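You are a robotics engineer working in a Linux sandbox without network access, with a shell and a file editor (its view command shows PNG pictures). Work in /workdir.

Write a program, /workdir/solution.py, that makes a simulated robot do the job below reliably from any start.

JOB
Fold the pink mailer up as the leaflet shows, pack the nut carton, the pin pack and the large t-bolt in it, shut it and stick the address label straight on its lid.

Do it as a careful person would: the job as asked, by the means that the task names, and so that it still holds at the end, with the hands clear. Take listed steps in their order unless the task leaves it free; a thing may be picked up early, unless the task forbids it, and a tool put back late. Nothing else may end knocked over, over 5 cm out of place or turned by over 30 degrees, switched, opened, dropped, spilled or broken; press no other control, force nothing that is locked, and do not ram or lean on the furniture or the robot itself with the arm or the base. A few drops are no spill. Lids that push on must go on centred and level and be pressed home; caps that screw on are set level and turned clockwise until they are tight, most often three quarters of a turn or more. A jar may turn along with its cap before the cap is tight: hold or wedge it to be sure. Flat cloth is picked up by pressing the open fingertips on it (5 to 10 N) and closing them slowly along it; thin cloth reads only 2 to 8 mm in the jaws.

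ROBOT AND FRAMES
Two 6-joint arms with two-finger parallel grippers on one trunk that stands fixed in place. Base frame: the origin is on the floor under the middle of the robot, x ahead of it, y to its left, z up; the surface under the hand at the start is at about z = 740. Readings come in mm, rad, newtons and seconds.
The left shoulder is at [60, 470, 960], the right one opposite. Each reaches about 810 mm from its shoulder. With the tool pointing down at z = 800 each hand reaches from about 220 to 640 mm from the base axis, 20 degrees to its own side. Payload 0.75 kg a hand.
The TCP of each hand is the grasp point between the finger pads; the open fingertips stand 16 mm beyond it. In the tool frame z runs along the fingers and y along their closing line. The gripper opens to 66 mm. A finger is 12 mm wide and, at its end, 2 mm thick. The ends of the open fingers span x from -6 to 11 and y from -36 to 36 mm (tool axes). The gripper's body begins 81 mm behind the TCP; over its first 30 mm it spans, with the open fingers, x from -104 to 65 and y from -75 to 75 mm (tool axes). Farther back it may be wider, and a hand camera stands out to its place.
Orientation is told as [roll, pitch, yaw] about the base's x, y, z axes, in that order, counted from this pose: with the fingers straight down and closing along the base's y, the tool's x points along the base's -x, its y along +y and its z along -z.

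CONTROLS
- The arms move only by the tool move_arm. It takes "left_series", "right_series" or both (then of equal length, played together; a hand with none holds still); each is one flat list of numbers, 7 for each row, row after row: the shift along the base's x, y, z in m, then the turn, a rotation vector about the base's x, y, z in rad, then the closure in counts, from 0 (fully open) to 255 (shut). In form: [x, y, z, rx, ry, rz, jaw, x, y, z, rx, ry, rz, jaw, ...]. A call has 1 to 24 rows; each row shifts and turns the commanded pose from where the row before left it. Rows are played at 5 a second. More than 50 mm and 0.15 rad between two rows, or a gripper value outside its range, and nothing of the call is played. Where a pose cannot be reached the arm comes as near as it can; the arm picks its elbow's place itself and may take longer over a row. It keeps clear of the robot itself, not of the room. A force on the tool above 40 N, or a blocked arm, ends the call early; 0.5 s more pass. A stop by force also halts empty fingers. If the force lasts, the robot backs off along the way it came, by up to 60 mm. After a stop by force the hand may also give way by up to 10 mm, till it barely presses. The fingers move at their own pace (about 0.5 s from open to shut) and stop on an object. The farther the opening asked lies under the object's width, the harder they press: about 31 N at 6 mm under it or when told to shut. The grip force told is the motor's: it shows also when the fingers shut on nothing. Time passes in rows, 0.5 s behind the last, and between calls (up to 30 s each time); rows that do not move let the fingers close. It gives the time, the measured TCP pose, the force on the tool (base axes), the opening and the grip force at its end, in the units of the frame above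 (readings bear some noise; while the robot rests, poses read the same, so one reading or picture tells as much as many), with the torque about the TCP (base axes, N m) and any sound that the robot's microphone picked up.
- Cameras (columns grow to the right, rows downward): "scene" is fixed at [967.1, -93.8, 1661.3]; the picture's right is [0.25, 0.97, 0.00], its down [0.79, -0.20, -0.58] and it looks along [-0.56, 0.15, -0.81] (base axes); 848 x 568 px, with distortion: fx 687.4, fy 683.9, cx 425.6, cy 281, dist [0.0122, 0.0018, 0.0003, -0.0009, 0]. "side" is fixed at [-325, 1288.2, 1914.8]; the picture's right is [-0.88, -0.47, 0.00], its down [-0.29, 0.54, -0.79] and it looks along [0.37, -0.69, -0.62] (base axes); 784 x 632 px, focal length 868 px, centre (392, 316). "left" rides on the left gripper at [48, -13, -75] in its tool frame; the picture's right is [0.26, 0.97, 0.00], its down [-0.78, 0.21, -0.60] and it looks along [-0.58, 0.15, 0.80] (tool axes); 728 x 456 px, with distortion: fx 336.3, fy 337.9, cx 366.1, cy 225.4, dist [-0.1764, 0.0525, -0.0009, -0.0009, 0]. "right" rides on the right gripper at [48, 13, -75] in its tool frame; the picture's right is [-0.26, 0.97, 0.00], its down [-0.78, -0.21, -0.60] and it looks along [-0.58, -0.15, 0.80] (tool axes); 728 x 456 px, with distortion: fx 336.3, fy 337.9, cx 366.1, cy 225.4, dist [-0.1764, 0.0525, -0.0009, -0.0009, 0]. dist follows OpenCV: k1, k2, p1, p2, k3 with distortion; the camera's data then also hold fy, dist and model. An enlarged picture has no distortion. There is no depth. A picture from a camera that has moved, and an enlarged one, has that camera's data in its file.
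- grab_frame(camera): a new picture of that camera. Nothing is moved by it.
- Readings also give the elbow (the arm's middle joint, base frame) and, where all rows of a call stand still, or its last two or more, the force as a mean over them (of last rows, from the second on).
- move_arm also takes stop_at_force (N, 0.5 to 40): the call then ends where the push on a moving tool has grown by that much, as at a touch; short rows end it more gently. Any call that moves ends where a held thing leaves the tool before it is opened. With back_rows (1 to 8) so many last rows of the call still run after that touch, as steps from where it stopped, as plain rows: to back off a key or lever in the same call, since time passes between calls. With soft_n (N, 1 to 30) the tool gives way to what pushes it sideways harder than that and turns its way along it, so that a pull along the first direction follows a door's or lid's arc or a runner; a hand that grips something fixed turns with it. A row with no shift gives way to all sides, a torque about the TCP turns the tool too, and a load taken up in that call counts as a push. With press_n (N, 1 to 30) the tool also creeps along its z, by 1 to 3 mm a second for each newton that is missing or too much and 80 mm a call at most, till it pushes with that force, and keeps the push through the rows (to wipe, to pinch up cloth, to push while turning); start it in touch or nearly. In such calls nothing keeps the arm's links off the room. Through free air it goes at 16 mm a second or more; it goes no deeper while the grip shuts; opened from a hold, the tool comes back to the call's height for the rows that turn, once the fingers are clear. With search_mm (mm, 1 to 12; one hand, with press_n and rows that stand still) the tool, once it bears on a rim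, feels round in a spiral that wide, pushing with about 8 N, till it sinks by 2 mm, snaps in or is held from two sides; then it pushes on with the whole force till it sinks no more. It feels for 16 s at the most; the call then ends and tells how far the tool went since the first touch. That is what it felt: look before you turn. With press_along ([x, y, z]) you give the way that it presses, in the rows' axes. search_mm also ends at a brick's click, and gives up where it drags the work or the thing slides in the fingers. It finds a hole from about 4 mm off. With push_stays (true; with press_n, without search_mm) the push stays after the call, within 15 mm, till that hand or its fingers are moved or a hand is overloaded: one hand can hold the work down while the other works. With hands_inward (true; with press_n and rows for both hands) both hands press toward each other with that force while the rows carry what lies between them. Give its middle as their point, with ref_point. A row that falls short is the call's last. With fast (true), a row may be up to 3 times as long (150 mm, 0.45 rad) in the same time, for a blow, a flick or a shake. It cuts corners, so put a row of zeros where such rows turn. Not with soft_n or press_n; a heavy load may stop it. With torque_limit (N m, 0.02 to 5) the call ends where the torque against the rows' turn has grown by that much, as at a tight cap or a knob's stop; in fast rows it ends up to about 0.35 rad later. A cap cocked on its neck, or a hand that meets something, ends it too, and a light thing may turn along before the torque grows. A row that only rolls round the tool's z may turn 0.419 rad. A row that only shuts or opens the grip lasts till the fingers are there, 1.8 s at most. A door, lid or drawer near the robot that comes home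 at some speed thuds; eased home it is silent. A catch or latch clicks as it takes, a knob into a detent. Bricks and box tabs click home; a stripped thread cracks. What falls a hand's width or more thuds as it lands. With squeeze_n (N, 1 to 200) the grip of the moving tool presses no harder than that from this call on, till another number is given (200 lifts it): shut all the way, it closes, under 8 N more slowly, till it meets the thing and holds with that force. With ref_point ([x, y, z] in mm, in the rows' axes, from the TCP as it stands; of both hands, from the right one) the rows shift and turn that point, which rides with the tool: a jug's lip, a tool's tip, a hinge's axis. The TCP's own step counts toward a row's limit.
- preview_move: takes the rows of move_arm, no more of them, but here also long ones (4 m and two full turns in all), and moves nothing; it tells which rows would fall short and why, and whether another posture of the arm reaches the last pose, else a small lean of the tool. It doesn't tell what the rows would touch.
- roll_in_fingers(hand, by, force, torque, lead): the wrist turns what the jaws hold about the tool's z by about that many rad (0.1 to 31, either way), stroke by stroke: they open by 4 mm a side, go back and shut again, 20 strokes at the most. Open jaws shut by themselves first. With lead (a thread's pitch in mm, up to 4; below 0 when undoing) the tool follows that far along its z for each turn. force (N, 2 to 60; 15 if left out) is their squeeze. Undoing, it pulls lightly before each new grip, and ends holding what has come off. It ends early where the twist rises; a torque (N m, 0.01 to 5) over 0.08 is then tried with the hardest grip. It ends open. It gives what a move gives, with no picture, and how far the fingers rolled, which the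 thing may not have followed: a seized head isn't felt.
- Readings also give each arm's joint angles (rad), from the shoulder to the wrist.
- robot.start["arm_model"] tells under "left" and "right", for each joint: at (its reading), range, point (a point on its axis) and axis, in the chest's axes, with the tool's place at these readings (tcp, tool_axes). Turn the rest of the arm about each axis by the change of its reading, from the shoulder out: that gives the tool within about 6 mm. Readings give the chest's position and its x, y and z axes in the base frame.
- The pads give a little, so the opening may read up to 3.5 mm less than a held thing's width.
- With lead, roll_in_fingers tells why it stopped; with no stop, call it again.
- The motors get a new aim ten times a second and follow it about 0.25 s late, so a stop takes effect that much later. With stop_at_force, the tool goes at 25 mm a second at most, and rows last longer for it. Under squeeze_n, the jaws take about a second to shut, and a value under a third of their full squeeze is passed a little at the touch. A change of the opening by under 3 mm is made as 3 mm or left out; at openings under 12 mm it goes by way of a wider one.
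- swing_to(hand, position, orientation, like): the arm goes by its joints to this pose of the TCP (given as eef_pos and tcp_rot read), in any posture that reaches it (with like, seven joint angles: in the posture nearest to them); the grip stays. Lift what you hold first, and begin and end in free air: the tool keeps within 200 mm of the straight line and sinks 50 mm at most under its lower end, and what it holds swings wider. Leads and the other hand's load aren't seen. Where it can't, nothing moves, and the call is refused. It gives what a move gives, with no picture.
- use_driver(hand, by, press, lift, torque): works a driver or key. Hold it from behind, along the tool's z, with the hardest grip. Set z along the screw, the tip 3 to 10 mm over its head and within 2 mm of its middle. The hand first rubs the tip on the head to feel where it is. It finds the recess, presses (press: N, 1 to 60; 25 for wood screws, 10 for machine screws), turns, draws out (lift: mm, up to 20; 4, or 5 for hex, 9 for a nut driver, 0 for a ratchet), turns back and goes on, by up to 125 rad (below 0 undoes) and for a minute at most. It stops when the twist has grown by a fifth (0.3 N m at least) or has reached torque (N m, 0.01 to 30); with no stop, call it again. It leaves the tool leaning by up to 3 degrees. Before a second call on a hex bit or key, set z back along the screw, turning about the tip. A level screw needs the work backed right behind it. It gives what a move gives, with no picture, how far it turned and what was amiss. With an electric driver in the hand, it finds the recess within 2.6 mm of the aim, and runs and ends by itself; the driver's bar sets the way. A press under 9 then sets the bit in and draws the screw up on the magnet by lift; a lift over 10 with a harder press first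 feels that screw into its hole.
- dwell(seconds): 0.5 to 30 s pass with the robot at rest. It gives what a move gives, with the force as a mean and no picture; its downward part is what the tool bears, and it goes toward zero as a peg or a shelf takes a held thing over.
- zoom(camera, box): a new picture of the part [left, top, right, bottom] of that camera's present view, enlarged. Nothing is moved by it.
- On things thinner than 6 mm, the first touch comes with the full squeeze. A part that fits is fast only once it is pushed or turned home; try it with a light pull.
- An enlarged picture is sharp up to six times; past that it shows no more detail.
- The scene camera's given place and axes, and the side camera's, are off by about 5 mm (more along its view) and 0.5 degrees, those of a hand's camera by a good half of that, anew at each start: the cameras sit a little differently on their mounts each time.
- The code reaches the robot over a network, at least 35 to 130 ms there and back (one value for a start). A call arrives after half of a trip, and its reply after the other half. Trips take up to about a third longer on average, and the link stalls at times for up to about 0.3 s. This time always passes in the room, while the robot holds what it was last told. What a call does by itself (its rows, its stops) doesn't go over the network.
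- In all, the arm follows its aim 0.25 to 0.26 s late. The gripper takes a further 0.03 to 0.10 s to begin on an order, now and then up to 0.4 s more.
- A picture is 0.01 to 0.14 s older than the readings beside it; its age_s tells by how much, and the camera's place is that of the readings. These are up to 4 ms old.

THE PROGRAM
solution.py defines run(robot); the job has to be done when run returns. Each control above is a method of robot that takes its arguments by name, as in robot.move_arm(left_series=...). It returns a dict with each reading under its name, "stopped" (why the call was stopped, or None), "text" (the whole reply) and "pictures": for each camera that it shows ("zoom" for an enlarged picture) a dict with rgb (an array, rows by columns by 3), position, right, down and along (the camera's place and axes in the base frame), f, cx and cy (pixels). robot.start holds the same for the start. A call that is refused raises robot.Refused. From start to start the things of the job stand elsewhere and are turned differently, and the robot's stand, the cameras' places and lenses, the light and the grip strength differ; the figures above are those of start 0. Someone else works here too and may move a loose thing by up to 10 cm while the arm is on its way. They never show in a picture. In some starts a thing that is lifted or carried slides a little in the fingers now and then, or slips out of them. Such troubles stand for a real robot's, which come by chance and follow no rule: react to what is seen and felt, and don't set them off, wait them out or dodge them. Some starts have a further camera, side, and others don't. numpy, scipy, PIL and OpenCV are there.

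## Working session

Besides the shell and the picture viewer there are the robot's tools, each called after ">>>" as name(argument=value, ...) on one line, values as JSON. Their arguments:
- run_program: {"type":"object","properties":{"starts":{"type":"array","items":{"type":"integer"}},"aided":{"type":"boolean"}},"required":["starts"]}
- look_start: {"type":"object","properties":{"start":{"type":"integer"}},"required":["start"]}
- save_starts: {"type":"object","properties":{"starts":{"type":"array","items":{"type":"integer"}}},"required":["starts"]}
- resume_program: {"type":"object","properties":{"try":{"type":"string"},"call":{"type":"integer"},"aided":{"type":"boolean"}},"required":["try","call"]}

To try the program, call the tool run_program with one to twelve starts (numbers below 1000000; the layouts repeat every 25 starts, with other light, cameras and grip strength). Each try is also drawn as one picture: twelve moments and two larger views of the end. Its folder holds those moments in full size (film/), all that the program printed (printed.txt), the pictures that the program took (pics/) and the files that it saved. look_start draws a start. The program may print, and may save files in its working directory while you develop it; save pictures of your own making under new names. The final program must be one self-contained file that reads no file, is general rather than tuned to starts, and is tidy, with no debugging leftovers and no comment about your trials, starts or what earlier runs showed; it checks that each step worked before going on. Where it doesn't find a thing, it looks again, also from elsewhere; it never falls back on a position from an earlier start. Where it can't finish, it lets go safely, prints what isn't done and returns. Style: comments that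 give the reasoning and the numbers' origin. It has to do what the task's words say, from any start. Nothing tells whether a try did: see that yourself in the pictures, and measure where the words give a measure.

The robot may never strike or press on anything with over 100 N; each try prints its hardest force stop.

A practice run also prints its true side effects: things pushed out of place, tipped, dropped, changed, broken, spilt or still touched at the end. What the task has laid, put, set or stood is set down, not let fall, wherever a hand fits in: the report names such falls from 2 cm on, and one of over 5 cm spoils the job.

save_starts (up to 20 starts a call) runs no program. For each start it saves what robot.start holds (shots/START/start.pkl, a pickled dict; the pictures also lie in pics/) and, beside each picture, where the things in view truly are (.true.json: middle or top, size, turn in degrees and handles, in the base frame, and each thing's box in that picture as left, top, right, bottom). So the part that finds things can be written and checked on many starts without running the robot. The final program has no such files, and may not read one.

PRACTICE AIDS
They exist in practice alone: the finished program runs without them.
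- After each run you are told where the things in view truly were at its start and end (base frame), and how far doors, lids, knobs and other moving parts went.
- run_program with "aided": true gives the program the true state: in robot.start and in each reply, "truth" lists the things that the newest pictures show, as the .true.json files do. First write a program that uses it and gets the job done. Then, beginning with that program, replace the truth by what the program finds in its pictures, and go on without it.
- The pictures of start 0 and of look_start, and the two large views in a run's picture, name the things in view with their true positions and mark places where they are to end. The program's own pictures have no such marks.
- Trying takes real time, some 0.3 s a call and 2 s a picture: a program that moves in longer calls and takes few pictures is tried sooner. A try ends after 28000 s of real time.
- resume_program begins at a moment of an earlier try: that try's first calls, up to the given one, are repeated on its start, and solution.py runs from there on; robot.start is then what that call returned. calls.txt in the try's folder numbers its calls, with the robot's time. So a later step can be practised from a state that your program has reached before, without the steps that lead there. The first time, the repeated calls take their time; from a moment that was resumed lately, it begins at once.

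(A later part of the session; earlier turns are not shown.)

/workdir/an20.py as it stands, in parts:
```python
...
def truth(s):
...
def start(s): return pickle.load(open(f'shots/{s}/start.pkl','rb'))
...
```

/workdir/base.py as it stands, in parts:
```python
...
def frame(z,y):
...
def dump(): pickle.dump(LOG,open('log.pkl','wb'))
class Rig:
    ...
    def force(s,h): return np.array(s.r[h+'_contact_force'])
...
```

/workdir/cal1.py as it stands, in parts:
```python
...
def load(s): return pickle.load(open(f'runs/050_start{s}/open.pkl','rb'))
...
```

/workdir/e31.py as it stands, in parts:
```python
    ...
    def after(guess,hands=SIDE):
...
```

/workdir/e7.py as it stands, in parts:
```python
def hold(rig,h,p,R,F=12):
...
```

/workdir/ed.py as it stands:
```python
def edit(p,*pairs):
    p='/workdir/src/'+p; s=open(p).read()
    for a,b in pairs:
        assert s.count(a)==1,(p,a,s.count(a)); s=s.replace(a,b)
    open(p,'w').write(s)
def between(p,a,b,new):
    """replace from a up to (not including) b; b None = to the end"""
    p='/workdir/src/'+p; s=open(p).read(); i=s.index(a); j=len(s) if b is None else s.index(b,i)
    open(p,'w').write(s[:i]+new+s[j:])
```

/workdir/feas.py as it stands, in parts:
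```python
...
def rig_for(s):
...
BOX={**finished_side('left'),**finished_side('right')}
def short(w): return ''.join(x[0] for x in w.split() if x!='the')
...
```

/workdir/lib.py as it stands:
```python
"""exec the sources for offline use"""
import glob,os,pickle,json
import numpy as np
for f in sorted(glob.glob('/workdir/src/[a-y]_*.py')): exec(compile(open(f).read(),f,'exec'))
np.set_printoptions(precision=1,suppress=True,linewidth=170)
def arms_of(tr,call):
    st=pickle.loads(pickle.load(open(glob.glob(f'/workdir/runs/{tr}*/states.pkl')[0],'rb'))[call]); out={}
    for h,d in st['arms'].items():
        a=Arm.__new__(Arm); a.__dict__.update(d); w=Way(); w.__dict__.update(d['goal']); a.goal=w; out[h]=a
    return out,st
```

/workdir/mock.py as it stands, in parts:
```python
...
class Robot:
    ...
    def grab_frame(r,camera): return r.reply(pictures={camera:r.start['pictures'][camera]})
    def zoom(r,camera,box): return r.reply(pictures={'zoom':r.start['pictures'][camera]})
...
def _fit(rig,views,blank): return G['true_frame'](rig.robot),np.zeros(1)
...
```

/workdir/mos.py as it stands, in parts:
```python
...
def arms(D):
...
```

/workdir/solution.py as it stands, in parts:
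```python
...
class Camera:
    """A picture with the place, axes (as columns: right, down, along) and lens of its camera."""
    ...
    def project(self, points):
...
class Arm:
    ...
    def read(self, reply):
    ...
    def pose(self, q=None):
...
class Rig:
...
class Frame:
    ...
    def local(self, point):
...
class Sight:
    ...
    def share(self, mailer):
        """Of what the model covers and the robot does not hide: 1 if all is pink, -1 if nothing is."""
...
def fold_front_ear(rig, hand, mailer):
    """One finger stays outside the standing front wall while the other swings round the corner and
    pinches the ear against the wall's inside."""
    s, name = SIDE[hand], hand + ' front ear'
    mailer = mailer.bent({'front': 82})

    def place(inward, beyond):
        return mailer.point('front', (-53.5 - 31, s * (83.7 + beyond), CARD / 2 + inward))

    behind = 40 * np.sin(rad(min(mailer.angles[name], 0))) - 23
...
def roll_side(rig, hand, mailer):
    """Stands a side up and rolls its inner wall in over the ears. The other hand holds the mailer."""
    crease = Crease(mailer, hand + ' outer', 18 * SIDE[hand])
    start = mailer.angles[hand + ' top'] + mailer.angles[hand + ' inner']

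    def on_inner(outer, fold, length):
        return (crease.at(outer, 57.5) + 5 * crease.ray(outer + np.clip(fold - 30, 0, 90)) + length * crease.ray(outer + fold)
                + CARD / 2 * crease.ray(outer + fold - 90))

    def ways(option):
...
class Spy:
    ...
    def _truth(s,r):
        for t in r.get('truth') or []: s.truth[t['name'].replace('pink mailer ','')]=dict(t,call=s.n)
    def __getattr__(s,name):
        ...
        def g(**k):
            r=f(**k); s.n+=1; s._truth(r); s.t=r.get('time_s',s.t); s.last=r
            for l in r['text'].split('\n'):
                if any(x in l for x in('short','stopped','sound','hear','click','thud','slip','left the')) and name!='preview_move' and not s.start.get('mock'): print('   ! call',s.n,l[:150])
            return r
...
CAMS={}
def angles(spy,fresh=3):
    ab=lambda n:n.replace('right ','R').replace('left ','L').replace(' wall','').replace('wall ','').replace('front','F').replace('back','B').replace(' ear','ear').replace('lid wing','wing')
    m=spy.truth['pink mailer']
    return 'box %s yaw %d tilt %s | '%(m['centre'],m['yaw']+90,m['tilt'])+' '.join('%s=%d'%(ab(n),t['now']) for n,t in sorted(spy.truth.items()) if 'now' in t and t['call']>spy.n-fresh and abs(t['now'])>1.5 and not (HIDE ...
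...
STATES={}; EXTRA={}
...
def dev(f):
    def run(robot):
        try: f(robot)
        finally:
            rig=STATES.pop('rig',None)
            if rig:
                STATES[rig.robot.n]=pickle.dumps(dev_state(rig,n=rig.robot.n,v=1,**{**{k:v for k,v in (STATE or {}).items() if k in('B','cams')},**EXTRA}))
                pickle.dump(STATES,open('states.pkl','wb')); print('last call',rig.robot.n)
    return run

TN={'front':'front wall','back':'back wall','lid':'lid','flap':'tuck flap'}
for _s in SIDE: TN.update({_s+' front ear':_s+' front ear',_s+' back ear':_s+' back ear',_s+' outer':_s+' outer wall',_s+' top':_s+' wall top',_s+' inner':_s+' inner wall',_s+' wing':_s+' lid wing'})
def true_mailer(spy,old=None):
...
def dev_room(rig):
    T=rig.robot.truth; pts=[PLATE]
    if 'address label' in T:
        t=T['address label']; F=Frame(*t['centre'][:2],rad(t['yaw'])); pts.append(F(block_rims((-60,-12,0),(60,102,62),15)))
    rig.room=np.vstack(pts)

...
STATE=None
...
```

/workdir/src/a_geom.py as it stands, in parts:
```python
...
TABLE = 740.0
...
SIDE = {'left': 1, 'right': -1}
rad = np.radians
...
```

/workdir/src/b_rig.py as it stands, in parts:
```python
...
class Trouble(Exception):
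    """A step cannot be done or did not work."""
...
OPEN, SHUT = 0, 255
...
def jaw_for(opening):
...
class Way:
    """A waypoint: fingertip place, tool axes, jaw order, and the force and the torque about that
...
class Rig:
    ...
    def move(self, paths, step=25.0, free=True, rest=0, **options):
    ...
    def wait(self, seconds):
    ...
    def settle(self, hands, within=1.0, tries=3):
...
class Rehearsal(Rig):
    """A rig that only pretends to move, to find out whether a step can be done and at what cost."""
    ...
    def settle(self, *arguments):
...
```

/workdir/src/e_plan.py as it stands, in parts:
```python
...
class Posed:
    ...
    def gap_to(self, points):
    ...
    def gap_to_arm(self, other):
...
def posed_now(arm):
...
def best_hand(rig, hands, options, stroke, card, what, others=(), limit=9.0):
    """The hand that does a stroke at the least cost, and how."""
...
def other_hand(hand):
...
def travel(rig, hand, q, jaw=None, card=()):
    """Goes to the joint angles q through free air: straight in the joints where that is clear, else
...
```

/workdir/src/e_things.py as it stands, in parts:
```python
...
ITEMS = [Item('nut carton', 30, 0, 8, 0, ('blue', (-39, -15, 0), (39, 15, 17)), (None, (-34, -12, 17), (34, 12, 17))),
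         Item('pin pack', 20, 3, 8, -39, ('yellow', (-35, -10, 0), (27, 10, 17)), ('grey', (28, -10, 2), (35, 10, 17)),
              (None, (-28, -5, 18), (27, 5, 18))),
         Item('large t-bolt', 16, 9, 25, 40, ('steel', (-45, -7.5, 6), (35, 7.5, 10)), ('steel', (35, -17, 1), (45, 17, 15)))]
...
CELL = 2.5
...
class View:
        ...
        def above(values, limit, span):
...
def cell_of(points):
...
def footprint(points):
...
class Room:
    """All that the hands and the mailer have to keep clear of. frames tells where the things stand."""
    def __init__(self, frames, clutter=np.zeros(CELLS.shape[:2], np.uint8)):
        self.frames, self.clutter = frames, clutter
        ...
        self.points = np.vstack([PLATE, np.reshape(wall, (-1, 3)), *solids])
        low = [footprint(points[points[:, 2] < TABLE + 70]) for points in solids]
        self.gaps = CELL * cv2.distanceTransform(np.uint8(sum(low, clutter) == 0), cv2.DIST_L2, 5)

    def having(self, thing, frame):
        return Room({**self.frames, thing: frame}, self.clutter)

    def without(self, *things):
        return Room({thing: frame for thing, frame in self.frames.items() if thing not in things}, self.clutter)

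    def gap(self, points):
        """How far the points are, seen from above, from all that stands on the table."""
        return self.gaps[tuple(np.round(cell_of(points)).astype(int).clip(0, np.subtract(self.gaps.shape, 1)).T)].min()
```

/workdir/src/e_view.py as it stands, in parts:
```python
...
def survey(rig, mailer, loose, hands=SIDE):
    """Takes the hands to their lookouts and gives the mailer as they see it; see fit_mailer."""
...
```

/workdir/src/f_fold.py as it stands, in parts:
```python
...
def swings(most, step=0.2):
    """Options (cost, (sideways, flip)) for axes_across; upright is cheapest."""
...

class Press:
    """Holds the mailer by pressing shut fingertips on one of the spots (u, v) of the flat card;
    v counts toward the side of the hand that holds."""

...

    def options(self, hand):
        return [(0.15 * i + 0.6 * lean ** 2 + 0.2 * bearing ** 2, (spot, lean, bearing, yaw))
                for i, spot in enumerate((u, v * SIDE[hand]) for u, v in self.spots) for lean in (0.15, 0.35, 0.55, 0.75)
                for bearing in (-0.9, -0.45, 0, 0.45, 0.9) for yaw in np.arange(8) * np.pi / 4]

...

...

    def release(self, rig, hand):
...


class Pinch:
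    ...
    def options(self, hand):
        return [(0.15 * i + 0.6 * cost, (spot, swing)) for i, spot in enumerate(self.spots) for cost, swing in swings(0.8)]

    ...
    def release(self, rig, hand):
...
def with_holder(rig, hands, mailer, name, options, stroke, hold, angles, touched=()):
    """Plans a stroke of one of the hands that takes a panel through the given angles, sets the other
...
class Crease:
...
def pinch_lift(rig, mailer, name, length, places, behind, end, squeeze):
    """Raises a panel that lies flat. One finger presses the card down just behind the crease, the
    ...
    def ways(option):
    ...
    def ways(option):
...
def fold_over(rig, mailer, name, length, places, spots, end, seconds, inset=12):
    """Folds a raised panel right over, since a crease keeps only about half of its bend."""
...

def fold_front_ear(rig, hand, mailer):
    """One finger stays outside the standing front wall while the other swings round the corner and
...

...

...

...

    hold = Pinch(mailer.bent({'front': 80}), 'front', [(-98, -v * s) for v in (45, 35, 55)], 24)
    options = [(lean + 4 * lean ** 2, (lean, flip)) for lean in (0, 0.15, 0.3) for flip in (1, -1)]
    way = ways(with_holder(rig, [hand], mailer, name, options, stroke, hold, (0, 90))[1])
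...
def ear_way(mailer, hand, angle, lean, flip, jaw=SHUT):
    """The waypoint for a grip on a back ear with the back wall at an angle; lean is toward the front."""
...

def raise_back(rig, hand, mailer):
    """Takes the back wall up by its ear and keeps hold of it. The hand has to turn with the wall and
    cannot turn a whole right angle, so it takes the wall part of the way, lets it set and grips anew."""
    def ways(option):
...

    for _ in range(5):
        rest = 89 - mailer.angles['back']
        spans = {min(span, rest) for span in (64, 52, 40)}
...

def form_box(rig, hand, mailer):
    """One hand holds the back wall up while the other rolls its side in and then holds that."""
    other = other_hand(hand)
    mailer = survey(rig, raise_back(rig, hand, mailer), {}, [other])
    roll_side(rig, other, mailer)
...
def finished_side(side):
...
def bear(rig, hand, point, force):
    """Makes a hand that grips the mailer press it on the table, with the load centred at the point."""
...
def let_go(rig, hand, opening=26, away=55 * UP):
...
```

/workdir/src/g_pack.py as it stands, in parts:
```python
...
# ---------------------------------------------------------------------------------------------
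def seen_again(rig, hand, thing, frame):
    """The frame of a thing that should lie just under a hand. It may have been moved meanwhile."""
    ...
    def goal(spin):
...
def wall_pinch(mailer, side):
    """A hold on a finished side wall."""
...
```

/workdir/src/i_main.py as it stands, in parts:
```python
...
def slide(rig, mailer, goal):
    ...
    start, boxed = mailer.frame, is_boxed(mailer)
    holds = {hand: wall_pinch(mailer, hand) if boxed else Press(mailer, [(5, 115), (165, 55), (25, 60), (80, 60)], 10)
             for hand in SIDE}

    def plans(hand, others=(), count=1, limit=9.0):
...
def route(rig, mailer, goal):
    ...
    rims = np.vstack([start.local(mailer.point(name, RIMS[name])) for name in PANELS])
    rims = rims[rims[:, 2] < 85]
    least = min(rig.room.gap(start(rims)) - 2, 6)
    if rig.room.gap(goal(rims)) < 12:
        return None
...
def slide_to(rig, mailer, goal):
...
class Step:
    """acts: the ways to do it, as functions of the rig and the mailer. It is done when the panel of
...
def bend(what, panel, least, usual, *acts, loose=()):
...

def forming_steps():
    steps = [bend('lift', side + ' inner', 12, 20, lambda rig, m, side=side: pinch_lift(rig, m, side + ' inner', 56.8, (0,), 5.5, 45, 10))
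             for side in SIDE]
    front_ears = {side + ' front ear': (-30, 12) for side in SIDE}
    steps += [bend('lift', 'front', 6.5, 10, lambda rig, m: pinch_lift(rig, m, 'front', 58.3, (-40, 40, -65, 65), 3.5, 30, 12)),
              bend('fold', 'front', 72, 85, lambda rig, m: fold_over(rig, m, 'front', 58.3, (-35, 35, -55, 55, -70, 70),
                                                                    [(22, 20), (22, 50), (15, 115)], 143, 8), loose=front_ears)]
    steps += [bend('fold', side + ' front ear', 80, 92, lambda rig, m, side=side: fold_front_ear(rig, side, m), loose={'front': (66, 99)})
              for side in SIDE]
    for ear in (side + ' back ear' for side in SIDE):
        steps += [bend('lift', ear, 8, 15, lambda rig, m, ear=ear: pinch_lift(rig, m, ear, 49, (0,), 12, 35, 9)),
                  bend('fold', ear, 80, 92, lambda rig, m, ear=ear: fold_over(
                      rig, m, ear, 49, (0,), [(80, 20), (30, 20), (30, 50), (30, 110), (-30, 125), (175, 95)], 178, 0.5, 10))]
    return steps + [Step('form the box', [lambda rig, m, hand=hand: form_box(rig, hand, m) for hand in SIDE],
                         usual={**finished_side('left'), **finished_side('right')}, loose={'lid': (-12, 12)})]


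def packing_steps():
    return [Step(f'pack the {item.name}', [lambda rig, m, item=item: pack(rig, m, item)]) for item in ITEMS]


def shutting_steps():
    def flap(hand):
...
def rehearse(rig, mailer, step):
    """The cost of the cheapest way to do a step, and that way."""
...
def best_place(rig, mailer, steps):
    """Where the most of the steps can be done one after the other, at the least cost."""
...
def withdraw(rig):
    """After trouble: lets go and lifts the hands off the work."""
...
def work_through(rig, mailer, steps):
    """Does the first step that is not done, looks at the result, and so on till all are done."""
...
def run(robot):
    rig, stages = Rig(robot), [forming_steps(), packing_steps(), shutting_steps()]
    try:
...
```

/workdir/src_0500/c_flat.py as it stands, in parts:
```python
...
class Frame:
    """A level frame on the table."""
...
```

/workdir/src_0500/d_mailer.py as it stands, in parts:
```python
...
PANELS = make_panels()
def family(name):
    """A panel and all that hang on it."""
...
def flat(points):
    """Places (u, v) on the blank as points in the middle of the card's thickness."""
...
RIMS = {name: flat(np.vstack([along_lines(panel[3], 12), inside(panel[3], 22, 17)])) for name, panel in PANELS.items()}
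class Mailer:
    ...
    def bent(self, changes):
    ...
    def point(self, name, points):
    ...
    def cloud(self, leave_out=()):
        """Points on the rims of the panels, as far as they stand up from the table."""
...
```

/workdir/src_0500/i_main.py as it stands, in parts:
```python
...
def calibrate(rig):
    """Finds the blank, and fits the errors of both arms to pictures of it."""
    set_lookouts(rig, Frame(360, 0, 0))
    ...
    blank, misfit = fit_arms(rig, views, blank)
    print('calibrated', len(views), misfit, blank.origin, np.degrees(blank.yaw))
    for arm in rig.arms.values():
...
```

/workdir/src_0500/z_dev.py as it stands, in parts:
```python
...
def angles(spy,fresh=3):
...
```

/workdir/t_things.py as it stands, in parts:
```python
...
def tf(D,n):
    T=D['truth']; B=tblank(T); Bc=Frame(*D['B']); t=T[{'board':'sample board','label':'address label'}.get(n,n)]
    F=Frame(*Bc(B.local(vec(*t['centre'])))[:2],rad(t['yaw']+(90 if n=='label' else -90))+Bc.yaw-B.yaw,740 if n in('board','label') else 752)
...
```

```bash
cd /workdir
python3 - <<'E'
from ed import *
edit('e_things.py',("self.gaps = CELL * cv2.distanceTransform(np.uint8(sum(low, clutter) == 0), cv2.DIST_L2, 5)","self.gaps = CELL * cv2.distanceTransform(np.uint8(sum(low, clutter) == 0), cv2.DIST_L2, 5).clip(max=999)"))
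E
cat > why.py <<'E'
"""why.py stage layout:x,y,yaw stepindex [act]: cost parts of the best options"""
from feas import *
stage,a,k=sys.argv[1:4]; k=int(k); steps={'flat':forming_steps,'pack':packing_steps,'shut':shutting_steps}[stage]()
s,p=a.split(':'); rig,B=rig_for(int(s)); x,y,w=eval(p); M=Mailer(Frame(x,y,rad(w))).bent({} if stage=='flat' else BOX)
if stage=='shut': rig.room=rig.room.without(*ITEMS)
for st in steps[:k]: M=M.bent(st.usual)
_c=lib.choices; N=[0]
def ch(rig,hand,options,stroke,card=(),others=(),count=1,limit=6.):
    r=_c(rig,hand,options,stroke,card,others,count,limit)
    if N[0]<int(os.environ.get('N',6)):
        N[0]+=1; b=_c(rig,hand,options,stroke,card,others,2,60)
        if not b: print(hand,'no reach',len(options))
        for c in b:
            P=c.poses; I=lambda x:np.array(x).astype(int)
            print(hand,'pair' if others else 'solo',np.round(np.hstack(c.option),2).tolist(),'%.1f'%c.cost,'q4 %.2f q2 %.2f q3 %.1f'%(min(p.q[4] for p in P),min(p.q[2] for p in P),max(abs(p.q[3]) for p in P)),'tab',int(min(p.points[36:,2].min() for p in P)-TABLE),'room',I([p.gap_to(rig.room.points) for p in P]).min(),'card',I([p.gap_to(card) for p in P]).min(),'arm',I([min([p.gap_to_arm(x) for x in others] or [50]) for p in P]).min())
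    return r
lib.choices=ch; print(steps[k].what)
r=Rehearsal(rig,M.frame)
try: steps[k].acts[int((sys.argv+[0])[4])](r,M); print('cost',r.cost)
except Trouble as e:
    import traceback; print(e,[f.name+':%d'%f.lineno for f in traceback.extract_tb(e.__traceback__)][1:])
E
N=2 python3 why.py flat 12:320,0,0 4;N=2 python3 why.py flat 13:310,-100,-28 4; N=2 python3 why.py flat 13:310,-100,-28 5;  N=3 python3 why.py flat 18:370,-150,4 10 1; N=0 python3 why.py shut 19:360,-70,0 4
```

```text
fold the left front ear
left solo [0, 1] 0.0 q4 0.83 q2 1.60 q3 0.2 tab 107 room 17 card 50 arm 50
left solo [0.15, 1.0] 0.3 q4 0.63 q2 1.75 q3 0.1 tab 102 room 14 card 48 arm 50
right pair [-98.0, -55.0, -0.8, 1.0] 14.6 q4 0.35 q2 2.26 q3 2.4 tab 30 room 4 card -4 arm 7
right pair [-98.0, -45.0, -0.8, 1.0] 16.9 q4 0.33 q2 2.23 q3 2.4 tab 30 room 4 card 0 arm -1
cost 7.899889751734766
fold the left front ear
left solo [0, 1] 0.0 q4 0.98 q2 1.16 q3 0.1 tab 107 room 34 card 50 arm 50
left solo [0.15, 1.0] 0.2 q4 0.83 q2 1.29 q3 0.2 tab 102 room 40 card 48 arm 50
right pair [-98.0, -55.0, -0.2, 1.0] 30.3 q4 0.54 q2 2.09 q3 0.4 tab 110 room 1 card 13 arm -17
right pair [-98.0, -45.0, -0.4, 1.0] 30.7 q4 0.30 q2 2.22 q3 0.8 tab 90 room 1 card 15 arm -16
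the hands cannot get at the left front ear ['<lambda>:112', 'fold_front_ear:247', 'with_holder:107', 'best_pair:163']
fold the right front ear
right solo [0, -1] 24.2 q4 0.69 q2 1.90 q3 0.2 tab 107 room -11 card 50 arm 50
right solo [0, 1] 24.2 q4 0.70 q2 1.94 q3 0.2 tab 107 room -11 card 50 arm 50
the hands cannot get at the right front ear ['<lambda>:112', 'fold_front_ear:247', 'with_holder:107', 'best_pair:163']
form the box
right solo [-10, 54, -1] 1.7 q4 0.40 q2 1.28 q3 2.1 tab 13 room 50 card 7 arm 50
right solo [-8, 44, 1] 2.5 q4 0.37 q2 1.28 q3 1.8 tab 63 room 50 card 6 arm 50
left pair [-10.0, 110.0, 0.35, 0.0, 4.71] 0.1 q4 0.67 q2 1.24 q3 0.0 tab 63 room 50 card 7 arm 37
left pair [-10.0, 110.0, 0.35, 0.0, 0.0] 0.1 q4 0.63 q2 1.31 q3 0.0 tab 57 room 40 card 10 arm 50
right solo [-13.0, 44.0, 1.0] 0.8 q4 0.38 q2 1.23 q3 1.8 tab 59 room 50 card 8 arm 50
right solo [-13.0, 44.0, -1.0] 0.8 q4 0.37 q2 1.29 q3 1.9 tab 35 room 47 card 8 arm 50
the hands cannot get at the right wall ['<lambda>:118', 'form_box:306', 'roll_side:358', 'best_hand:149']
shut the lid
cost 0.5853458865700792
```

```bash
cd /workdir; python3 - <<'E'
from ed import *
edit('f_fold.py',("[(-98, -v * s) for v in (45, 35, 55)], 24)","[(-98, -v * s) for v in (50, 66)], 24)"),
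 ("options = [(lean + 4 * lean ** 2, (lean, flip)) for lean in (0, 0.15, 0.3) for flip","options = [(lean + 4 * lean ** 2, (lean, flip)) for lean in (0, 0.1, 0.2, 0.3, 0.4) for flip"),
 ("for cost, swing in swings(0.8)]","for cost, swing in swings(0.8, 0.1)]"))
E
cat > t3.py <<'E'
from feas import *
for s in map(int,sys.argv[1:]):
    rig,B=rig_for(s); M=Mailer(B); rims=np.vstack(list(RIMS.values())); print('layout',s,'max x (min x) by y rows / yaw cols -40..40')
    for y in range(-200,81,20):
        row=[]
        for w in range(-40,41,8):
            xs=[x for x in range(280,431,5) if rig.room.gap(Frame(x,y,rad(w))(rims))>=9]; row.append('%4d'%max(xs) if xs else '   .')
        if any(r!='   .' for r in row): print('%4d'%y,*row)
E
python3 t3.py 12 13 18; N=0 python3 why.py flat 12:320,0,0 4; N=0 python3 why.py flat 12:330,0,0 4;  N=0 python3 why.py flat 12:310,0,0 4; N=0 python3 why.py flat 19:380,0,0 4
```

```text
layout 12 max x (min x) by y rows / yaw cols -40..40
 -80  370  315    .    .    .    .    .    .  330  340  350
 -60  370  355  315  280    .    .    .    .  330  340  350
 -40  370  365  330  320  290    .  305  330  330  335  350
 -20  370  345  330  325  325  325  325  325  325  335  350
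   0  370  340  330  330  325  325  325  325  325  335  345
  20  355  340  330  325  320  325  325  320  325  335  340
  40  355  340  330  325  320  325  320  320  325  330  340
  60  355  340  330  320  320  325  320  320  320  325  340
  80  355  340  325  320  320  315  320  320  315  325    .
layout 13 max x (min x) by y rows / yaw cols -40..40
-200    .  350  335  315  285    .    .    .    .    .  305
-180  360  345  325  310  300    .    .    .    .    .  300
-160  350  340  320  305  295  285  290  290  285  290  295
-140  345  335  315  300  290  280  285  290  285  285  290
-120  340  330  305  295  285  280  280  280  280  280    .
-100  320  320  300  290    .    .    .    .    .    .    .
 -80  295  295  285  280    .    .    .    .    .    .    .
layout 18 max x (min x) by y rows / yaw cols -40..40
-200  430  410  395  390  385  385  385  385  385  390  400
-180  425  410  395  385  380  380  385  380  380  390  400
-160  420  405  390  385  380  380  380  380  380  385  395
-140  420  405  390    .    .    .    .    .    .    .  395
-120  420  400    .    .    .    .    .    .    .    .    .
-100  415  400    .    .    .    .    .    .    .    .    .
fold the left front ear
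cost 5.887408288119696
fold the left front ear
cost 4.253034673684997
fold the left front ear
cost 8.56529352687738
fold the left front ear
cost 3.302872079493933
```

```bash
cd /workdir; cat > t3.py <<'E'
from feas import *
def moment(M):
    t=0;A=0
    for n,p in PANELS.items():
        m=cv2.moments(np.float32(p[3])); c=M.point(n,flat((m['m10']/m['m00'],m['m01']/m['m00']))); t+=m['m00']*c[0]; A+=m['m00']
    return t/A
E0={'left inner':20,'right inner':20,'left back ear':92,'right back ear':92}; Fr={'front':85,'left front ear':92,'right front ear':92}
for b in(0,20,30,35,40,45,50): print(b,'CoM u front flat %.1f, front up %.1f'%(moment(Mailer(Frame(0,0,0)).bent({**E0,'back':b})),moment(Mailer(Frame(0,0,0)).bent({**E0,**Fr,'back':b}))))
# leaflet lean from a picture
from mos import *
D=load(13); cv2.imwrite('v/a.png',D['right',1][0]['rgb'][...,::-1])
E
python3 t3.py; grep -h "seen\|back " runs/03[0-2]_start0/printed.txt | head -8 | cut -c1-200
```

```text
0 CoM u front flat 55.2, front up 59.8
20 CoM u front flat 52.2, front up 56.9
30 CoM u front flat 48.9, front up 53.5
35 CoM u front flat 46.8, front up 51.5
40 CoM u front flat 44.4, front up 49.1
45 CoM u front flat 41.8, front up 46.5
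50 CoM u front flat 39.0, front up 43.7
plan back ([0.0, 0.5, -1.0], 0.05) ([-10.0, 110.0, 0.15, 0.0, 3.14], 0.36)
   271 back box [358.0, 7.0, 751.0] yaw -10 tilt 7 | B=16 LBear=94 LFear=97 Linner=18 Louter=6 RBear=82 | l dP [-0.2 -1.4  0.6] dR 0.5 F [ 1.  -1.7 23.5] op 0.0 r dP [ 8.3 -4.   2.6] dR 0.4 F [ 9.9  7
   273 back box [350.0, 6.0, 750.0] yaw -14 tilt 6 | B=29 LBear=94 LFear=95 Linner=18 Louter=5 RBear=82 | l dP [-2.  -2.9  0.6] dR 0.4 F [ 0.3  0.1 24.6] op 0.0 r dP [ 17.4 -11.1   6.5] dR 1.3 F [ 9.3
plan back ([-10, 50, -1], 0.09) ([-10.0, 110.0, 0.15, 0.0, 3.14], 0.36)
   272 back box [364.0, 8.0, 741.0] yaw -7 tilt 0 | LBear=94 LFear=94 Linner=18 RBear=90 RFear=93 | l dP [-0.4  2.3  0.6] dR 0.2 F [ 0.   1.3 26.7] op 0.0 r dP [-1.3 -0.3  1.6] dR 1.1 F [-1.1  0.   5.
   seen 277 box [365.0, 8.0, 741.0] yaw -7 tilt 0 | B=21 LBear=94 LFear=94 Linner=18 RBear=89 RFear=93
   281 back box [364.0, 7.0, 743.0] yaw -8 tilt 1 | LBear=94 LFear=94 Linner=18 RBear=88 RFear=93 | l dP [-0.4  2.3  0.8] dR 0.3 F [-0.4  2.  27.5] op 0.0 r dP [-0.5  1.   0.5] dR 1.4 F [1.3 3.5 1.8] 
   seen 286 box [364.0, 7.0, 741.0] yaw -8 tilt 0 | LBear=94 LFear=94 Linner=18 RBear=88 RFear=93 Rinner=17
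```

```bash
cd /workdir
python3 - <<'E'
from ed import *
edit('f_fold.py',('''    """Holds the mailer by pressing shut fingertips on one of the spots (u, v) of the flat card;
    v counts toward the side of the hand that holds."""''','''    """Holds the mailer by pressing shut fingertips on the flat card, at one of the spots (u, v) that
    are given for the hand that holds."""'''),
 ("enumerate((u, v * SIDE[hand]) for u, v in self.spots) for lean","enumerate(self.spots[hand]) for lean"),
 ("class Press:",'''def on_own_side(*spots):
    return {hand: [(u, v * s) for u, v in spots] for hand, s in SIDE.items()}


class Press:'''),
 ("def fold_front_ear(",'''def fold_front(rig, mailer):
    """Beyond 143 degrees its ears would meet the side walls. Held there, it comes back to about 85."""
    fold_over(rig, mailer, 'front', 58.3, (-35, 35, -55, 55, -70, 70), on_own_side((22, 20), (22, 50)), 143, 8)


def fold_back_ear(rig, side, mailer):
    # A side wall holds down only the ear next to it.
    spots = on_own_side((80, 20), (30, 20), (30, 50))
    spots[side] += on_own_side((30, 110), (-30, 125))[side]
    fold_over(rig, mailer, side + ' back ear', 49, (0,), spots, 178, 0.5, inset=10)


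def fold_front_ear('''))
between('f_fold.py',"    for _ in range(5):\n        rest = 89","def form_box(",'''    hold, holder = Press(mailer, on_own_side((-10, 110), (-10, 30), (-25, 130))), other_hand(hand)
    for stage in range(6):
        rest = 89 - mailer.angles['back']
        spans = {min(span, rest) for span in (64, 52, 42)}
        options = [(0.05 * (max(spans) - span) + (span < rest) + 0.02 * abs(50 - last), (last - span, last, flip))
                   for span in spans for last in (54, 44, 34) for flip in (1, -1) if last - span > -15]
        if stage == 0:
            option = with_holder(rig, [hand], mailer, 'back', options, stroke, hold, (90 - rest, 60, 90))[1]
        else:
            _, plan = best_hand(rig, [hand], options, stroke, mailer.cloud(family('back')), 'back', [posed_now(rig[holder])])
            travel(rig, hand, plan.poses[0].q, plan.poses[0].way.jaw, mailer.cloud())
            option = plan.option
        way, span = ways(option), option[1] - option[0]
        rig.move({hand: Way(way[0].tip, way[0].axes, jaw_for(26))}, step=14, squeeze_n=40)
        rig.settle([hand], 1.2, 2)
        rig.move({hand: [Way(jaw=SHUT)] * 5}, free=False)
        rig.move({hand: way[1:]}, step=14, free=False)
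        if keep and span > rest - 0.1:
            bear(rig, hand, mailer.frame(45, 40 * SIDE[hand], 0), 10)
            hold.release(rig, holder)
            return mailer.bent({'back': 89})
        # A crease takes its set in some seconds. Led back, the wall does not snap out of the fingers.
        rig.wait(6)
        kept = 0.52 * (89 - rest + span)
        back = ear_way(mailer, hand, kept + 8, option[1] - 0.92 * kept + 8, option[2])
        rig.move({hand: [w for w, a in zip(way, np.linspace(89 - rest, 89 - rest + span, 9)) if a > kept + 8][::-1] + [back]},
                 step=14, free=False)
        let_go(rig, hand, away=-55 * back.axes[:, 2])
        mailer = survey(rig, mailer.bent({'back': kept}), {'back': (0, 75)}, [hand])
        # Below some 35 degrees the lid would tip the blank over backward.
        if not keep and mailer.angles['back'] > 39:
            return hold.release(rig, holder)
    raise Trouble('the back wall does not stay up')


''')
edit('f_fold.py',("def raise_back(rig, hand, mailer):\n    \"\"\"Takes the back wall up by its ear and keeps hold of it. The hand has to turn with the wall and\n    cannot turn a whole right angle, so it takes the wall part of the way, lets it set and grips anew.\"\"\"",
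 "def raise_back(rig, hand, mailer, keep=False):\n    \"\"\"Takes the back wall up by its ear, till it stays half up or, with `keep`, till the hand holds it\n    upright. The hand has to turn with the wall and cannot turn a whole right angle, so it takes the\n    wall part of the way, lets it set and grips anew.\"\"\""),
 ("raise_back(rig, hand, mailer), {}","raise_back(rig, hand, mailer, keep=True), {}"))
between('e_things.py',"        low = [footprint",None,'''        low = [footprint(points[points[:, 2] < TABLE + 70]) for points in solids]
        self.gaps = [CELL * cv2.distanceTransform(np.uint8(cells == 0), cv2.DIST_L2, 5).clip(max=999)
                     for cells in (sum(low, 0 * clutter), clutter)]

    def having(self, thing, frame):
        return Room({**self.frames, thing: frame}, self.clutter)

    def without(self, *things):
        return Room({thing: frame for thing, frame in self.frames.items() if thing not in things}, self.clutter)

    def gap(self, points):
        """How far the points are from the things and the clutter, seen from above."""
        height = points[:, 2:] - TABLE
        return min(gaps[tuple(np.round(cell_of(p)).astype(int).clip(0, np.subtract(gaps.shape, 1)).T)].min()
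                   for gaps, p in zip(self.gaps, (points[height[:, 0] < 85], points - height * (0.2, 0, 0))))
''')
edit('i_main.py',("    rims = rims[rims[:, 2] < 85]\n",""),("rig.room.gap(goal(rims)) < 12","rig.room.gap(goal(rims)) < 10"),
 ("""    holds = {hand: wall_pinch(mailer, hand) if boxed else Press(mailer, [(5, 115), (165, 55), (25, 60), (80, 60)], 10)
             for hand in SIDE}
""","""    spots = on_own_side((5, 115), (-25, 120), (20, 60), *[(165, 55), (80, 55)] * (mailer.angles['back'] < 3))
    holds = {hand: wall_pinch(mailer, hand) if boxed else Press(mailer, spots, 10) for hand in SIDE}
"""))
between('i_main.py',"def forming_steps(","def packing_steps(",'''def forming_steps():
    def lift(name, least, usual, *how):
        return bend('lift', name, least, usual, lambda rig, m: pinch_lift(rig, m, name, *how))

    def by_either_hand(act):
        return [lambda rig, m, hand=hand: act(rig, hand, m) for hand in SIDE]

    def on(side, act):
        return lambda rig, m: act(rig, side, m)

    steps = [lift(side + ' inner', 12, 20, 56.8, (0,), 5.5, 45, 10) for side in SIDE]
    steps += [lift('front', 6.5, 10, 58.3, (-40, 40, -65, 65), 3.5, 30, 12),
              bend('fold', 'front', 72, 85, fold_front, loose={side + ' front ear': (-30, 12) for side in SIDE})]
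    for side in SIDE:
        steps += [lift(side + ' back ear', 8, 15, 49, (0,), 12, 35, 9), bend('fold', side + ' back ear', 80, 92, on(side, fold_back_ear))]
    steps += [bend('raise', 'back', 36, 45, *by_either_hand(raise_back))]
    steps += [bend('fold', side + ' front ear', 80, 92, on(side, fold_front_ear), loose={'front': (66, 99)}) for side in SIDE]
    return steps + [Step('form the box', by_either_hand(form_box), usual={**finished_side('left'), **finished_side('right')},
                         loose={'lid': (-12, 12)})]


''')
E
cat > seq.py <<'E'
"""the sequence of poses that the program would choose"""
from feas import *
for s in map(int,sys.argv[1:]):
    rig,B=rig_for(s); M=Mailer(B); t=time.time(); out='%d %s'%(s,(*B.origin[:2].round(),round(np.degrees(B.yaw))))
    for steps in (forming_steps(),packing_steps(),shutting_steps()):
        for i,st in enumerate(steps):
            c=rehearse(rig,M,st)[0] if i else np.inf
            if c==np.inf:
                F=best_place(rig,M,steps[i:])
                if F is not M.frame:
                    r=Rehearsal(rig,M.frame)
                    try: slide_to(r,M,F); e=''
                    except Trouble as x: e=' SLIDE '+str(x)
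                    out+='\n    -> (%d,%d,%d)%s'%(*F.origin[:2],round(np.degrees(F.yaw)),e)
                M=Mailer(F,M.angles); c=rehearse(rig,M,st)[0]
            out+=' %s %.1f'%(short(st.what),c); M=M.bent(st.usual)
            if st.what.startswith('pack'): rig.room=rig.room.without(ITEMS[i])
    print(out.replace('np.float64',''),'%.0fs'%(time.time()-t),flush=True)
E
(timeout 570 python3 seq.py 13 12 3 > /tmp/a.txt 2>&1 & timeout 570 python3 seq.py 18 8 24 > /tmp/b.txt 2>&1; wait); cat /tmp/a.txt /tmp/b.txt
```

```text
13 ((267.0), (-201.0), -11)
    -> (330,-150,-28) lli 0.9 lri 0.1 lf 0.0 ff 1.1 llbe 0.1 flbe 2.1 lrbe 0.0 frbe 1.2 rb 1.9 flfe 4.1
    -> (340,-80,4) frfe 4.4 fb 0.9
    -> (370,-30,0) pnc 0.1 ppp 2.4 plt 0.9 ff 0.2 flw 1.1 frw 2.7 ll 0.1 sl 0.4 slo 0.1 pld 0.0 125s
12 ((290.0), (-29.0), -13)
    -> (330,-20,12) lli 0.0 lri 0.0 lf 0.4 ff 3.6 llbe 0.1 flbe 1.0 lrbe 0.1 frbe 2.2 rb 1.6 flfe 4.6
    -> (380,0,0) frfe 3.3 fb 3.0 pnc 0.1 ppp 1.1 plt 0.8 ff 0.3 flw 1.1 frw 2.7 ll 0.4 sl 0.4 slo 0.1 pld 0.0 103s
3 ((329.0), (-51.0), -17)
    -> (340,-40,-8) lli 0.0 lri 0.0 lf 0.0 ff 3.9 llbe 0.2 flbe 1.7 lrbe 0.0 frbe 1.0 rb 1.5 flfe 3.9 frfe 3.1 fb 1.1 pnc 0.1 ppp 1.2 plt 0.8
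    -> (380,-10,0) ff 0.3 flw 1.1 frw 2.7 ll 0.3 sl 0.5 slo 0.6 pld 0.0 79s
18 ((300.0), (-216.0), -9)
    -> (360,-160,-4) lli 0.3 lri 0.0 lf 0.0 ff 1.0 llbe 0.0
    -> (350,-160,0) flbe 6.7 lrbe 0.0 frbe 0.7 rb 1.5 flfe 1.8 frfe 3.4
    -> (360,-150,-8) fb 3.3
    -> (390,-40,-8) pnc 0.1 ppp 3.1 plt 1.1 ff 0.2 flw 1.1 frw 2.7 ll 0.1 sl 0.8 slo 0.0 pld 0.0 202s
8 ((353.0), (-190.0), 22)
    -> (360,-60,8) lli 0.1 lri 0.0 lf 0.0 ff 0.9 llbe 2.1 flbe 1.7 lrbe 0.0 frbe 0.9 rb 1.5 flfe 1.9 frfe 3.6 fb 0.8
    -> (380,-10,0) pnc 0.1 ppp 5.1 plt 0.8 ff 0.3 flw 1.1 frw 2.7 ll 0.3 sl 0.4 slo 0.1 pld 0.0 75s
24 ((327.0), (-201.0), -26)
    -> (350,-140,-8) lli 0.4 lri 0.1 lf 0.0 ff 1.0 llbe 0.0 flbe 8.6 lrbe 0.0 frbe 0.8 rb 1.3 flfe 3.2 frfe 3.9 fb 1.4
    -> (370,-20,-8) pnc 3.6 ppp 1.2 plt 0.9
    -> (380,-30,0) ff 0.3 flw 1.1 frw 2.7 ll 0.3 sl 0.4 slo 0.1 pld 0.0 116s
```

```bash
cd /workdir; python3 - <<'E'
from ed import *
edit('i_main.py',("def forming_steps():\n    def lift(name, least, usual, *how):\n        return bend('lift', name, least, usual, lambda rig, m: pinch_lift(rig, m, name, *how))\n\n    def by_either_hand(act):\n        return [lambda rig, m, hand=hand: act(rig, hand, m) for hand in SIDE]\n\n    def on(side, act):\n        return lambda rig, m: act(rig, side, m)\n",
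"def on(side, act):\n    return lambda rig, m: act(rig, side, m)\n\n\ndef by_either_hand(act):\n    return [on(hand, act) for hand in SIDE]\n\n\ndef creasing_steps():\n    def lift(name, least, usual, *how):\n        return bend('lift', name, least, usual, lambda rig, m: pinch_lift(rig, m, name, *how))\n"),
("""    steps += [bend('raise', 'back', 36, 45, *by_either_hand(raise_back))]
    steps += [bend""","""    return steps + [bend('raise', 'back', 36, 45, *by_either_hand(raise_back))]


def forming_steps():
    steps = [bend"""),
("[forming_steps(), packing_steps()","[creasing_steps(), forming_steps(), packing_steps()"))
E
sed -i "s/{'flat':forming_steps,/{'flat':lambda:creasing_steps()+forming_steps(),/" feas.py why.py; sed -i "s/in (forming_steps(),/in (creasing_steps(),forming_steps(),/" seq.py
cat > src/z_dev.py <<'E'

# ------------------------------------------------------------------ DEV ONLY
import pickle, time, sys
np.set_printoptions(precision=1, suppress=True, linewidth=200)
class Spy:
    def __init__(s, robot):
        s._r=robot; s.start=robot.start; s.Refused=robot.Refused; s.n=0; s.truth={}; s.t=0; s._truth(robot.start)
    def _truth(s,r):
        for t in r.get('truth') or []: s.truth[t['name'].replace('pink mailer ','')]=dict(t,call=s.n)
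    def __getattr__(s,name):
        f=getattr(s._r,name)
        def g(**k):
            r=f(**k); s.n+=1; s._truth(r); s.t=r.get('time_s',s.t); s.last=r
            for l in r['text'].split('\n'):
                if any(x in l for x in('short','stopped','sound','hear','click','thud','slip','left the')): LOG('   ! call',s.n,l[:130])
            return r
        return g
LOGS=[]; STEPS=[]; STATES={}; DEV=dict(snap=(),stop=None,echo=False,mm=150,cams=('scene',),keep=False); CAMS={}; RIG=[]
def LOG(*a):
    LOGS.append(' '.join(map(str,a)))
    if DEV['echo']: _print(*a)
_print=print
def print(*a): LOGS.append('>> '+' '.join(map(str,a))); _print('[%d]'%RIG[0].robot.n,*a)
TN={'front':'front wall','back':'back wall','lid':'lid','flap':'tuck flap'}
for _s in SIDE: TN.update({_s+' front ear':_s+' front ear',_s+' back ear':_s+' back ear',_s+' outer':_s+' outer wall',_s+' top':_s+' wall top',_s+' inner':_s+' inner wall',_s+' wing':_s+' lid wing'})
def AB(n): return ''.join(w[0] for w in n.split()) if ' ' in n else n
def true_frame(spy): m=spy.truth['pink mailer']; return Frame(*m['centre'][:2],rad(m['yaw']+90))
def angles(spy,fresh=3,M=None,loose=()):
    if 'pink mailer' not in spy.truth: return ' '.join('%s=%d'%(AB(k),M.angles[k]) for k in loose)
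    m=spy.truth['pink mailer']; out='true (%d %d %d) t%s'%(*m['centre'][:2],m['yaw']+90,m['tilt'])
    for k,n in TN.items():
        t=spy.truth.get(n); t=t['now'] if t and t['call']>spy.n-fresh else None
        if M is None:
            if t is not None and abs(t)>1.5 and (abs(t-90)>2.6 or k in('lid','flap')): out+=' %s=%d'%(AB(k),t)
        elif k in loose or (t is not None and abs(t-M.angles[k])>3.5): out+=' %s=%d/%s'%(AB(k),M.angles[k],'?' if t is None else int(t))
    return out
def err(rig,h):
    a=rig[h]; p,R=a.pose(); return '%s dP %s F %s op %.1f'%(h[0],p-a.goal.tip,a.force.round(),a.opening)
def snap(rig,name,point,mm,cams):
    spy=rig.robot
    for cam in cams:
        if cam in SIDE: rgb=spy.grab_frame(camera=cam)['pictures'][cam]['rgb']
        elif cam in CAMS:
            c=Camera(CAMS[cam]); u=c.project(point); h=mm*c.focal[0]/((point-c.place)@c.axes[:,2]); H,W=c.rgb.shape[:2]; w=h*W/H
            l=np.clip(u[0]-w,0,W-2*w);t=np.clip(u[1]-h,0,H-2*h)
            rgb=spy.zoom(camera=cam,box=[int(x) for x in(l,t,l+2*w,t+2*h)])['pictures']['zoom']['rgb']
        else: continue
        cv2.imwrite('s_%04d_%s_%s.jpg'%(spy.n,name,cam),rgb[...,::-1])
THINGS={t.name:t for t in(BOARD,FEEDER,*ITEMS)}
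def fr(f): return (*f.origin[:2],f.yaw,f.origin[2])
def save(rig,M):
    STATES[rig.robot.n]=pickle.dumps(dict(n=rig.robot.n,arms={h:{k:(dict(v.__dict__) if isinstance(v,Way) else v) for k,v in a.__dict__.items() if k!='eye'} for h,a in rig.arms.items()},
        M=(fr(M.frame),M.angles),frames={t.name:fr(f) for t,f in rig.room.frames.items()},clutter=np.packbits(rig.room.clutter),done=[s.what for s in STEPS if s.finished],cams={k:dict(v,rgb=np.zeros(v['rgb'].shape[:2]+(0,),'u1')) for k,v in CAMS.items()}))
class Stop(Exception): pass
def wrap_(name,after):
    f=globals()[name]
    def g(rig,*a,**k):
        r=f(rig,*a,**k)
        if rig.real: after(rig,r,sys._getframe(1).f_code.co_name,*a,**k)
        return r
    globals()[name]=g
def _survey(rig,M,caller,old,loose,*a):
    LOG('%4d %4.0fs seen (%.1f %.1f %.1f)'%(rig.robot.n,rig.robot.t,*M.frame.origin[:2],np.degrees(M.frame.yaw)),angles(rig.robot,3,M,loose),'sh',SH[-1])
    DEV['M']=M
    if caller in('work_through','run','slide_to'): save(rig,M)
wrap_('survey',_survey)
SH=[0]; _fit=fit_mailer
def fit_mailer(cams,M,loose):
    r=_fit(cams,M,loose); SH.append([round(float(s.share(r[0])),2) for s in r[1]]); spy=RIG[0].robot
    if DEV['keep'] or min(SH[-1])<.8: pickle.dump(dict(cams=[(c.picture,c.place,c.axes) for c in cams],M=(fr(M.frame),M.angles),loose=loose,truth=spy.truth),open('view_%04d.pkl'%spy.n,'wb'))
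    return r
_o=lambda c:(np.round(np.hstack(c.option),2).tolist(),round(float(c.cost),1))
wrap_('best_hand',lambda rig,r,c,hands,o,s,card,what,*a,**k:LOG('     plan',what,r[0][0],_o(r[1])))
wrap_('best_pair',lambda rig,r,c,hands,f,s,what,*a:LOG('     plan',what,r[0][0],_o(r[1]),_o(r[2])))
wrap_('best_place',lambda rig,r,c,M,steps:LOG('  PLACE',r.origin[:2].round(),round(np.degrees(r.yaw))))
def _loc(rig,F,c,M,th,*a,**k):
    t=rig.robot.truth.get({'board':'sample board','label':'address label'}.get(th.name,th.name)); P=F(40,0,0) if th is FEEDER else F.origin
    LOG('%4d located'%rig.robot.n,th.name,P,round(np.degrees(F.yaw)),t and (t['centre'],t['yaw']+(90 if th is FEEDER else -90),t['tilt']))
wrap_('locate',_loc)
wrap_('seen_again',lambda rig,F,c,h,th,old:_loc(rig,F,c,None,th) or LOG('      shift',old.local(F.origin)))
_fa=fit_arms
def fit_arms(*a):
    r=_fa(*a); LOG('calibrated',r[1].round(),r[0].origin,'%.1f'%np.degrees(r[0].yaw)); return r
_si=Step.__init__
def _init(s,what,acts,*a,**k):
    def w(act):
        def g(rig,M):
            if rig.real:
                if DEV['stop'] and DEV['stop'] in what: raise Stop
                LOG('%4d =='%rig.robot.n,what,s.attempts); DEV['now']=what
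            return act(rig,M)
        return g
    _si(s,what,[w(x) for x in acts],*a,**k); STEPS.append(s)
Step.__init__=_init
_mv=Rig.move
def _move(rig,paths,*a,**k):
    try: _mv(rig,paths,*a,**k)
    except Trouble:
        if rig.real:
            f=sys._getframe(1); LOG('   trouble in',f.f_code.co_name,f.f_lineno,*[(err(rig,h),rig[h].pose()[0]) for h in SIDE]); snap(rig,'trouble',rig[list(paths)[0]].pose()[0],150,('scene','side'))
        raise
    f=sys._getframe(1)
    if rig.real and any(x==f.f_code.co_name or x=='%s:%d'%(f.f_code.co_name,f.f_lineno) for x in DEV['snap']) and DEV.get('in','') in DEV.get('now',''):
        h=list(paths)[0]; snap(rig,f.f_code.co_name,rig[h].pose()[0],DEV['mm'],[h if c=='hand' else c for c in DEV['cams']]); LOG('%4d    '%rig.robot.n,f.f_code.co_name,f.f_lineno,angles(rig.robot,len(DEV['cams'])),err(rig,h))
Rig.move=_move
_ri=Rig.__init__
def _rinit(rig,robot): _ri(rig,robot); RIG.append(rig)
Rig.__init__=_rinit
def restore(robot,st):
    rig=Rig(robot); robot.n=st['n']; CAMS.update(st['cams'])
    for h,d in st['arms'].items():
        for k,v in d.items():
            if k=='goal': w=Way(); w.__dict__.update(v); v=w
            setattr(rig[h],k,v)
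    rig.room=Room({THINGS[n]:Frame(*f) for n,f in st['frames'].items()},np.unpackbits(st['clutter']).reshape(CELLS.shape[:2]))
    return rig,Mailer(Frame(*st['M'][0]),st['M'][1])
def resumed(robot):
    rig,M=restore(robot,STATE); stages=[creasing_steps(),forming_steps(),packing_steps(),shutting_steps()]
    for s in STEPS: s.finished=s.what in STATE['done']
    if DEV.get('stay',1):
        bp=best_place; n=[0]
        def first(rig,M,steps):
            n[0]+=1; return M.frame if n[0]==1 and rehearse(rig,M,steps[0])[1] else bp(rig,M,steps)
        globals()['best_place']=first
    try:
        for steps in stages: M=work_through(rig,M,steps)
    except Trouble as t: print('giving up',t); withdraw(rig)
_run=run
def run(robot):
    robot=Spy(robot); CAMS.update({k:v for k,v in robot.start['pictures'].items() if k not in SIDE}); t=time.process_time()
    try: (DEV.get('run') or (resumed if STATE else _run))(robot)
    except Stop: pass
    finally:
        pickle.dump(STATES,open('states.pkl','wb')); pickle.dump(robot.truth,open('truth.pkl','wb')); open('log.txt','w').write('\n'.join(LOGS)+'\n')
        _print('end: call',robot.n,'t %.0f cpu %.0f'%(robot.t,time.process_time()-t),'retries',[(s.what,s.attempts) for s in STEPS if s.attempts>1],'last',DEV.get('now'))
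E
cat > build.sh <<'E'
#!/bin/bash
# build.sh 'python code setting DEV' [TRY CALL]
cd /workdir; cat src/[a-y]_*.py src/z_dev.py > solution.py
if [ -n "$3" ]; then python3 -c "
import base64,sys,pickle,glob,zlib
S=pickle.load(open(glob.glob('runs/$2*/states.pkl')[0],'rb'))
if $3 not in S: print('have',sorted(S),file=sys.stderr)
print('import base64,zlib\nSTATE=pickle.loads(zlib.decompress(base64.b64decode(%r)))'%base64.b64encode(zlib.compress(S[$3])))" >> solution.py
else echo "STATE=None" >> solution.py; fi
echo "$1" >> solution.py; python3 -m py_compile solution.py; python3 -m pyflakes solution.py 2>/dev/null | grep -i "undefined"
E
./build.sh ""; python3 - <<'E'
import builtins,symtable
src=open('/workdir/solution.py').read(); G={}; exec(compile(src,'s','exec'),G)
def walk(t):
    for s in t.get_symbols():
        if s.is_global() and s.is_referenced() and s.get_name() not in G and not hasattr(builtins,s.get_name()): print('undefined',t.get_name(),s.get_name())
    for c in t.get_children(): walk(c)
walk(symtable.symtable(src,'s','exec'))
E
```

```text
undefined top name
undefined top panel
undefined top x
undefined top z
undefined top y
undefined top r
undefined top a
undefined top block
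undefined top t
```

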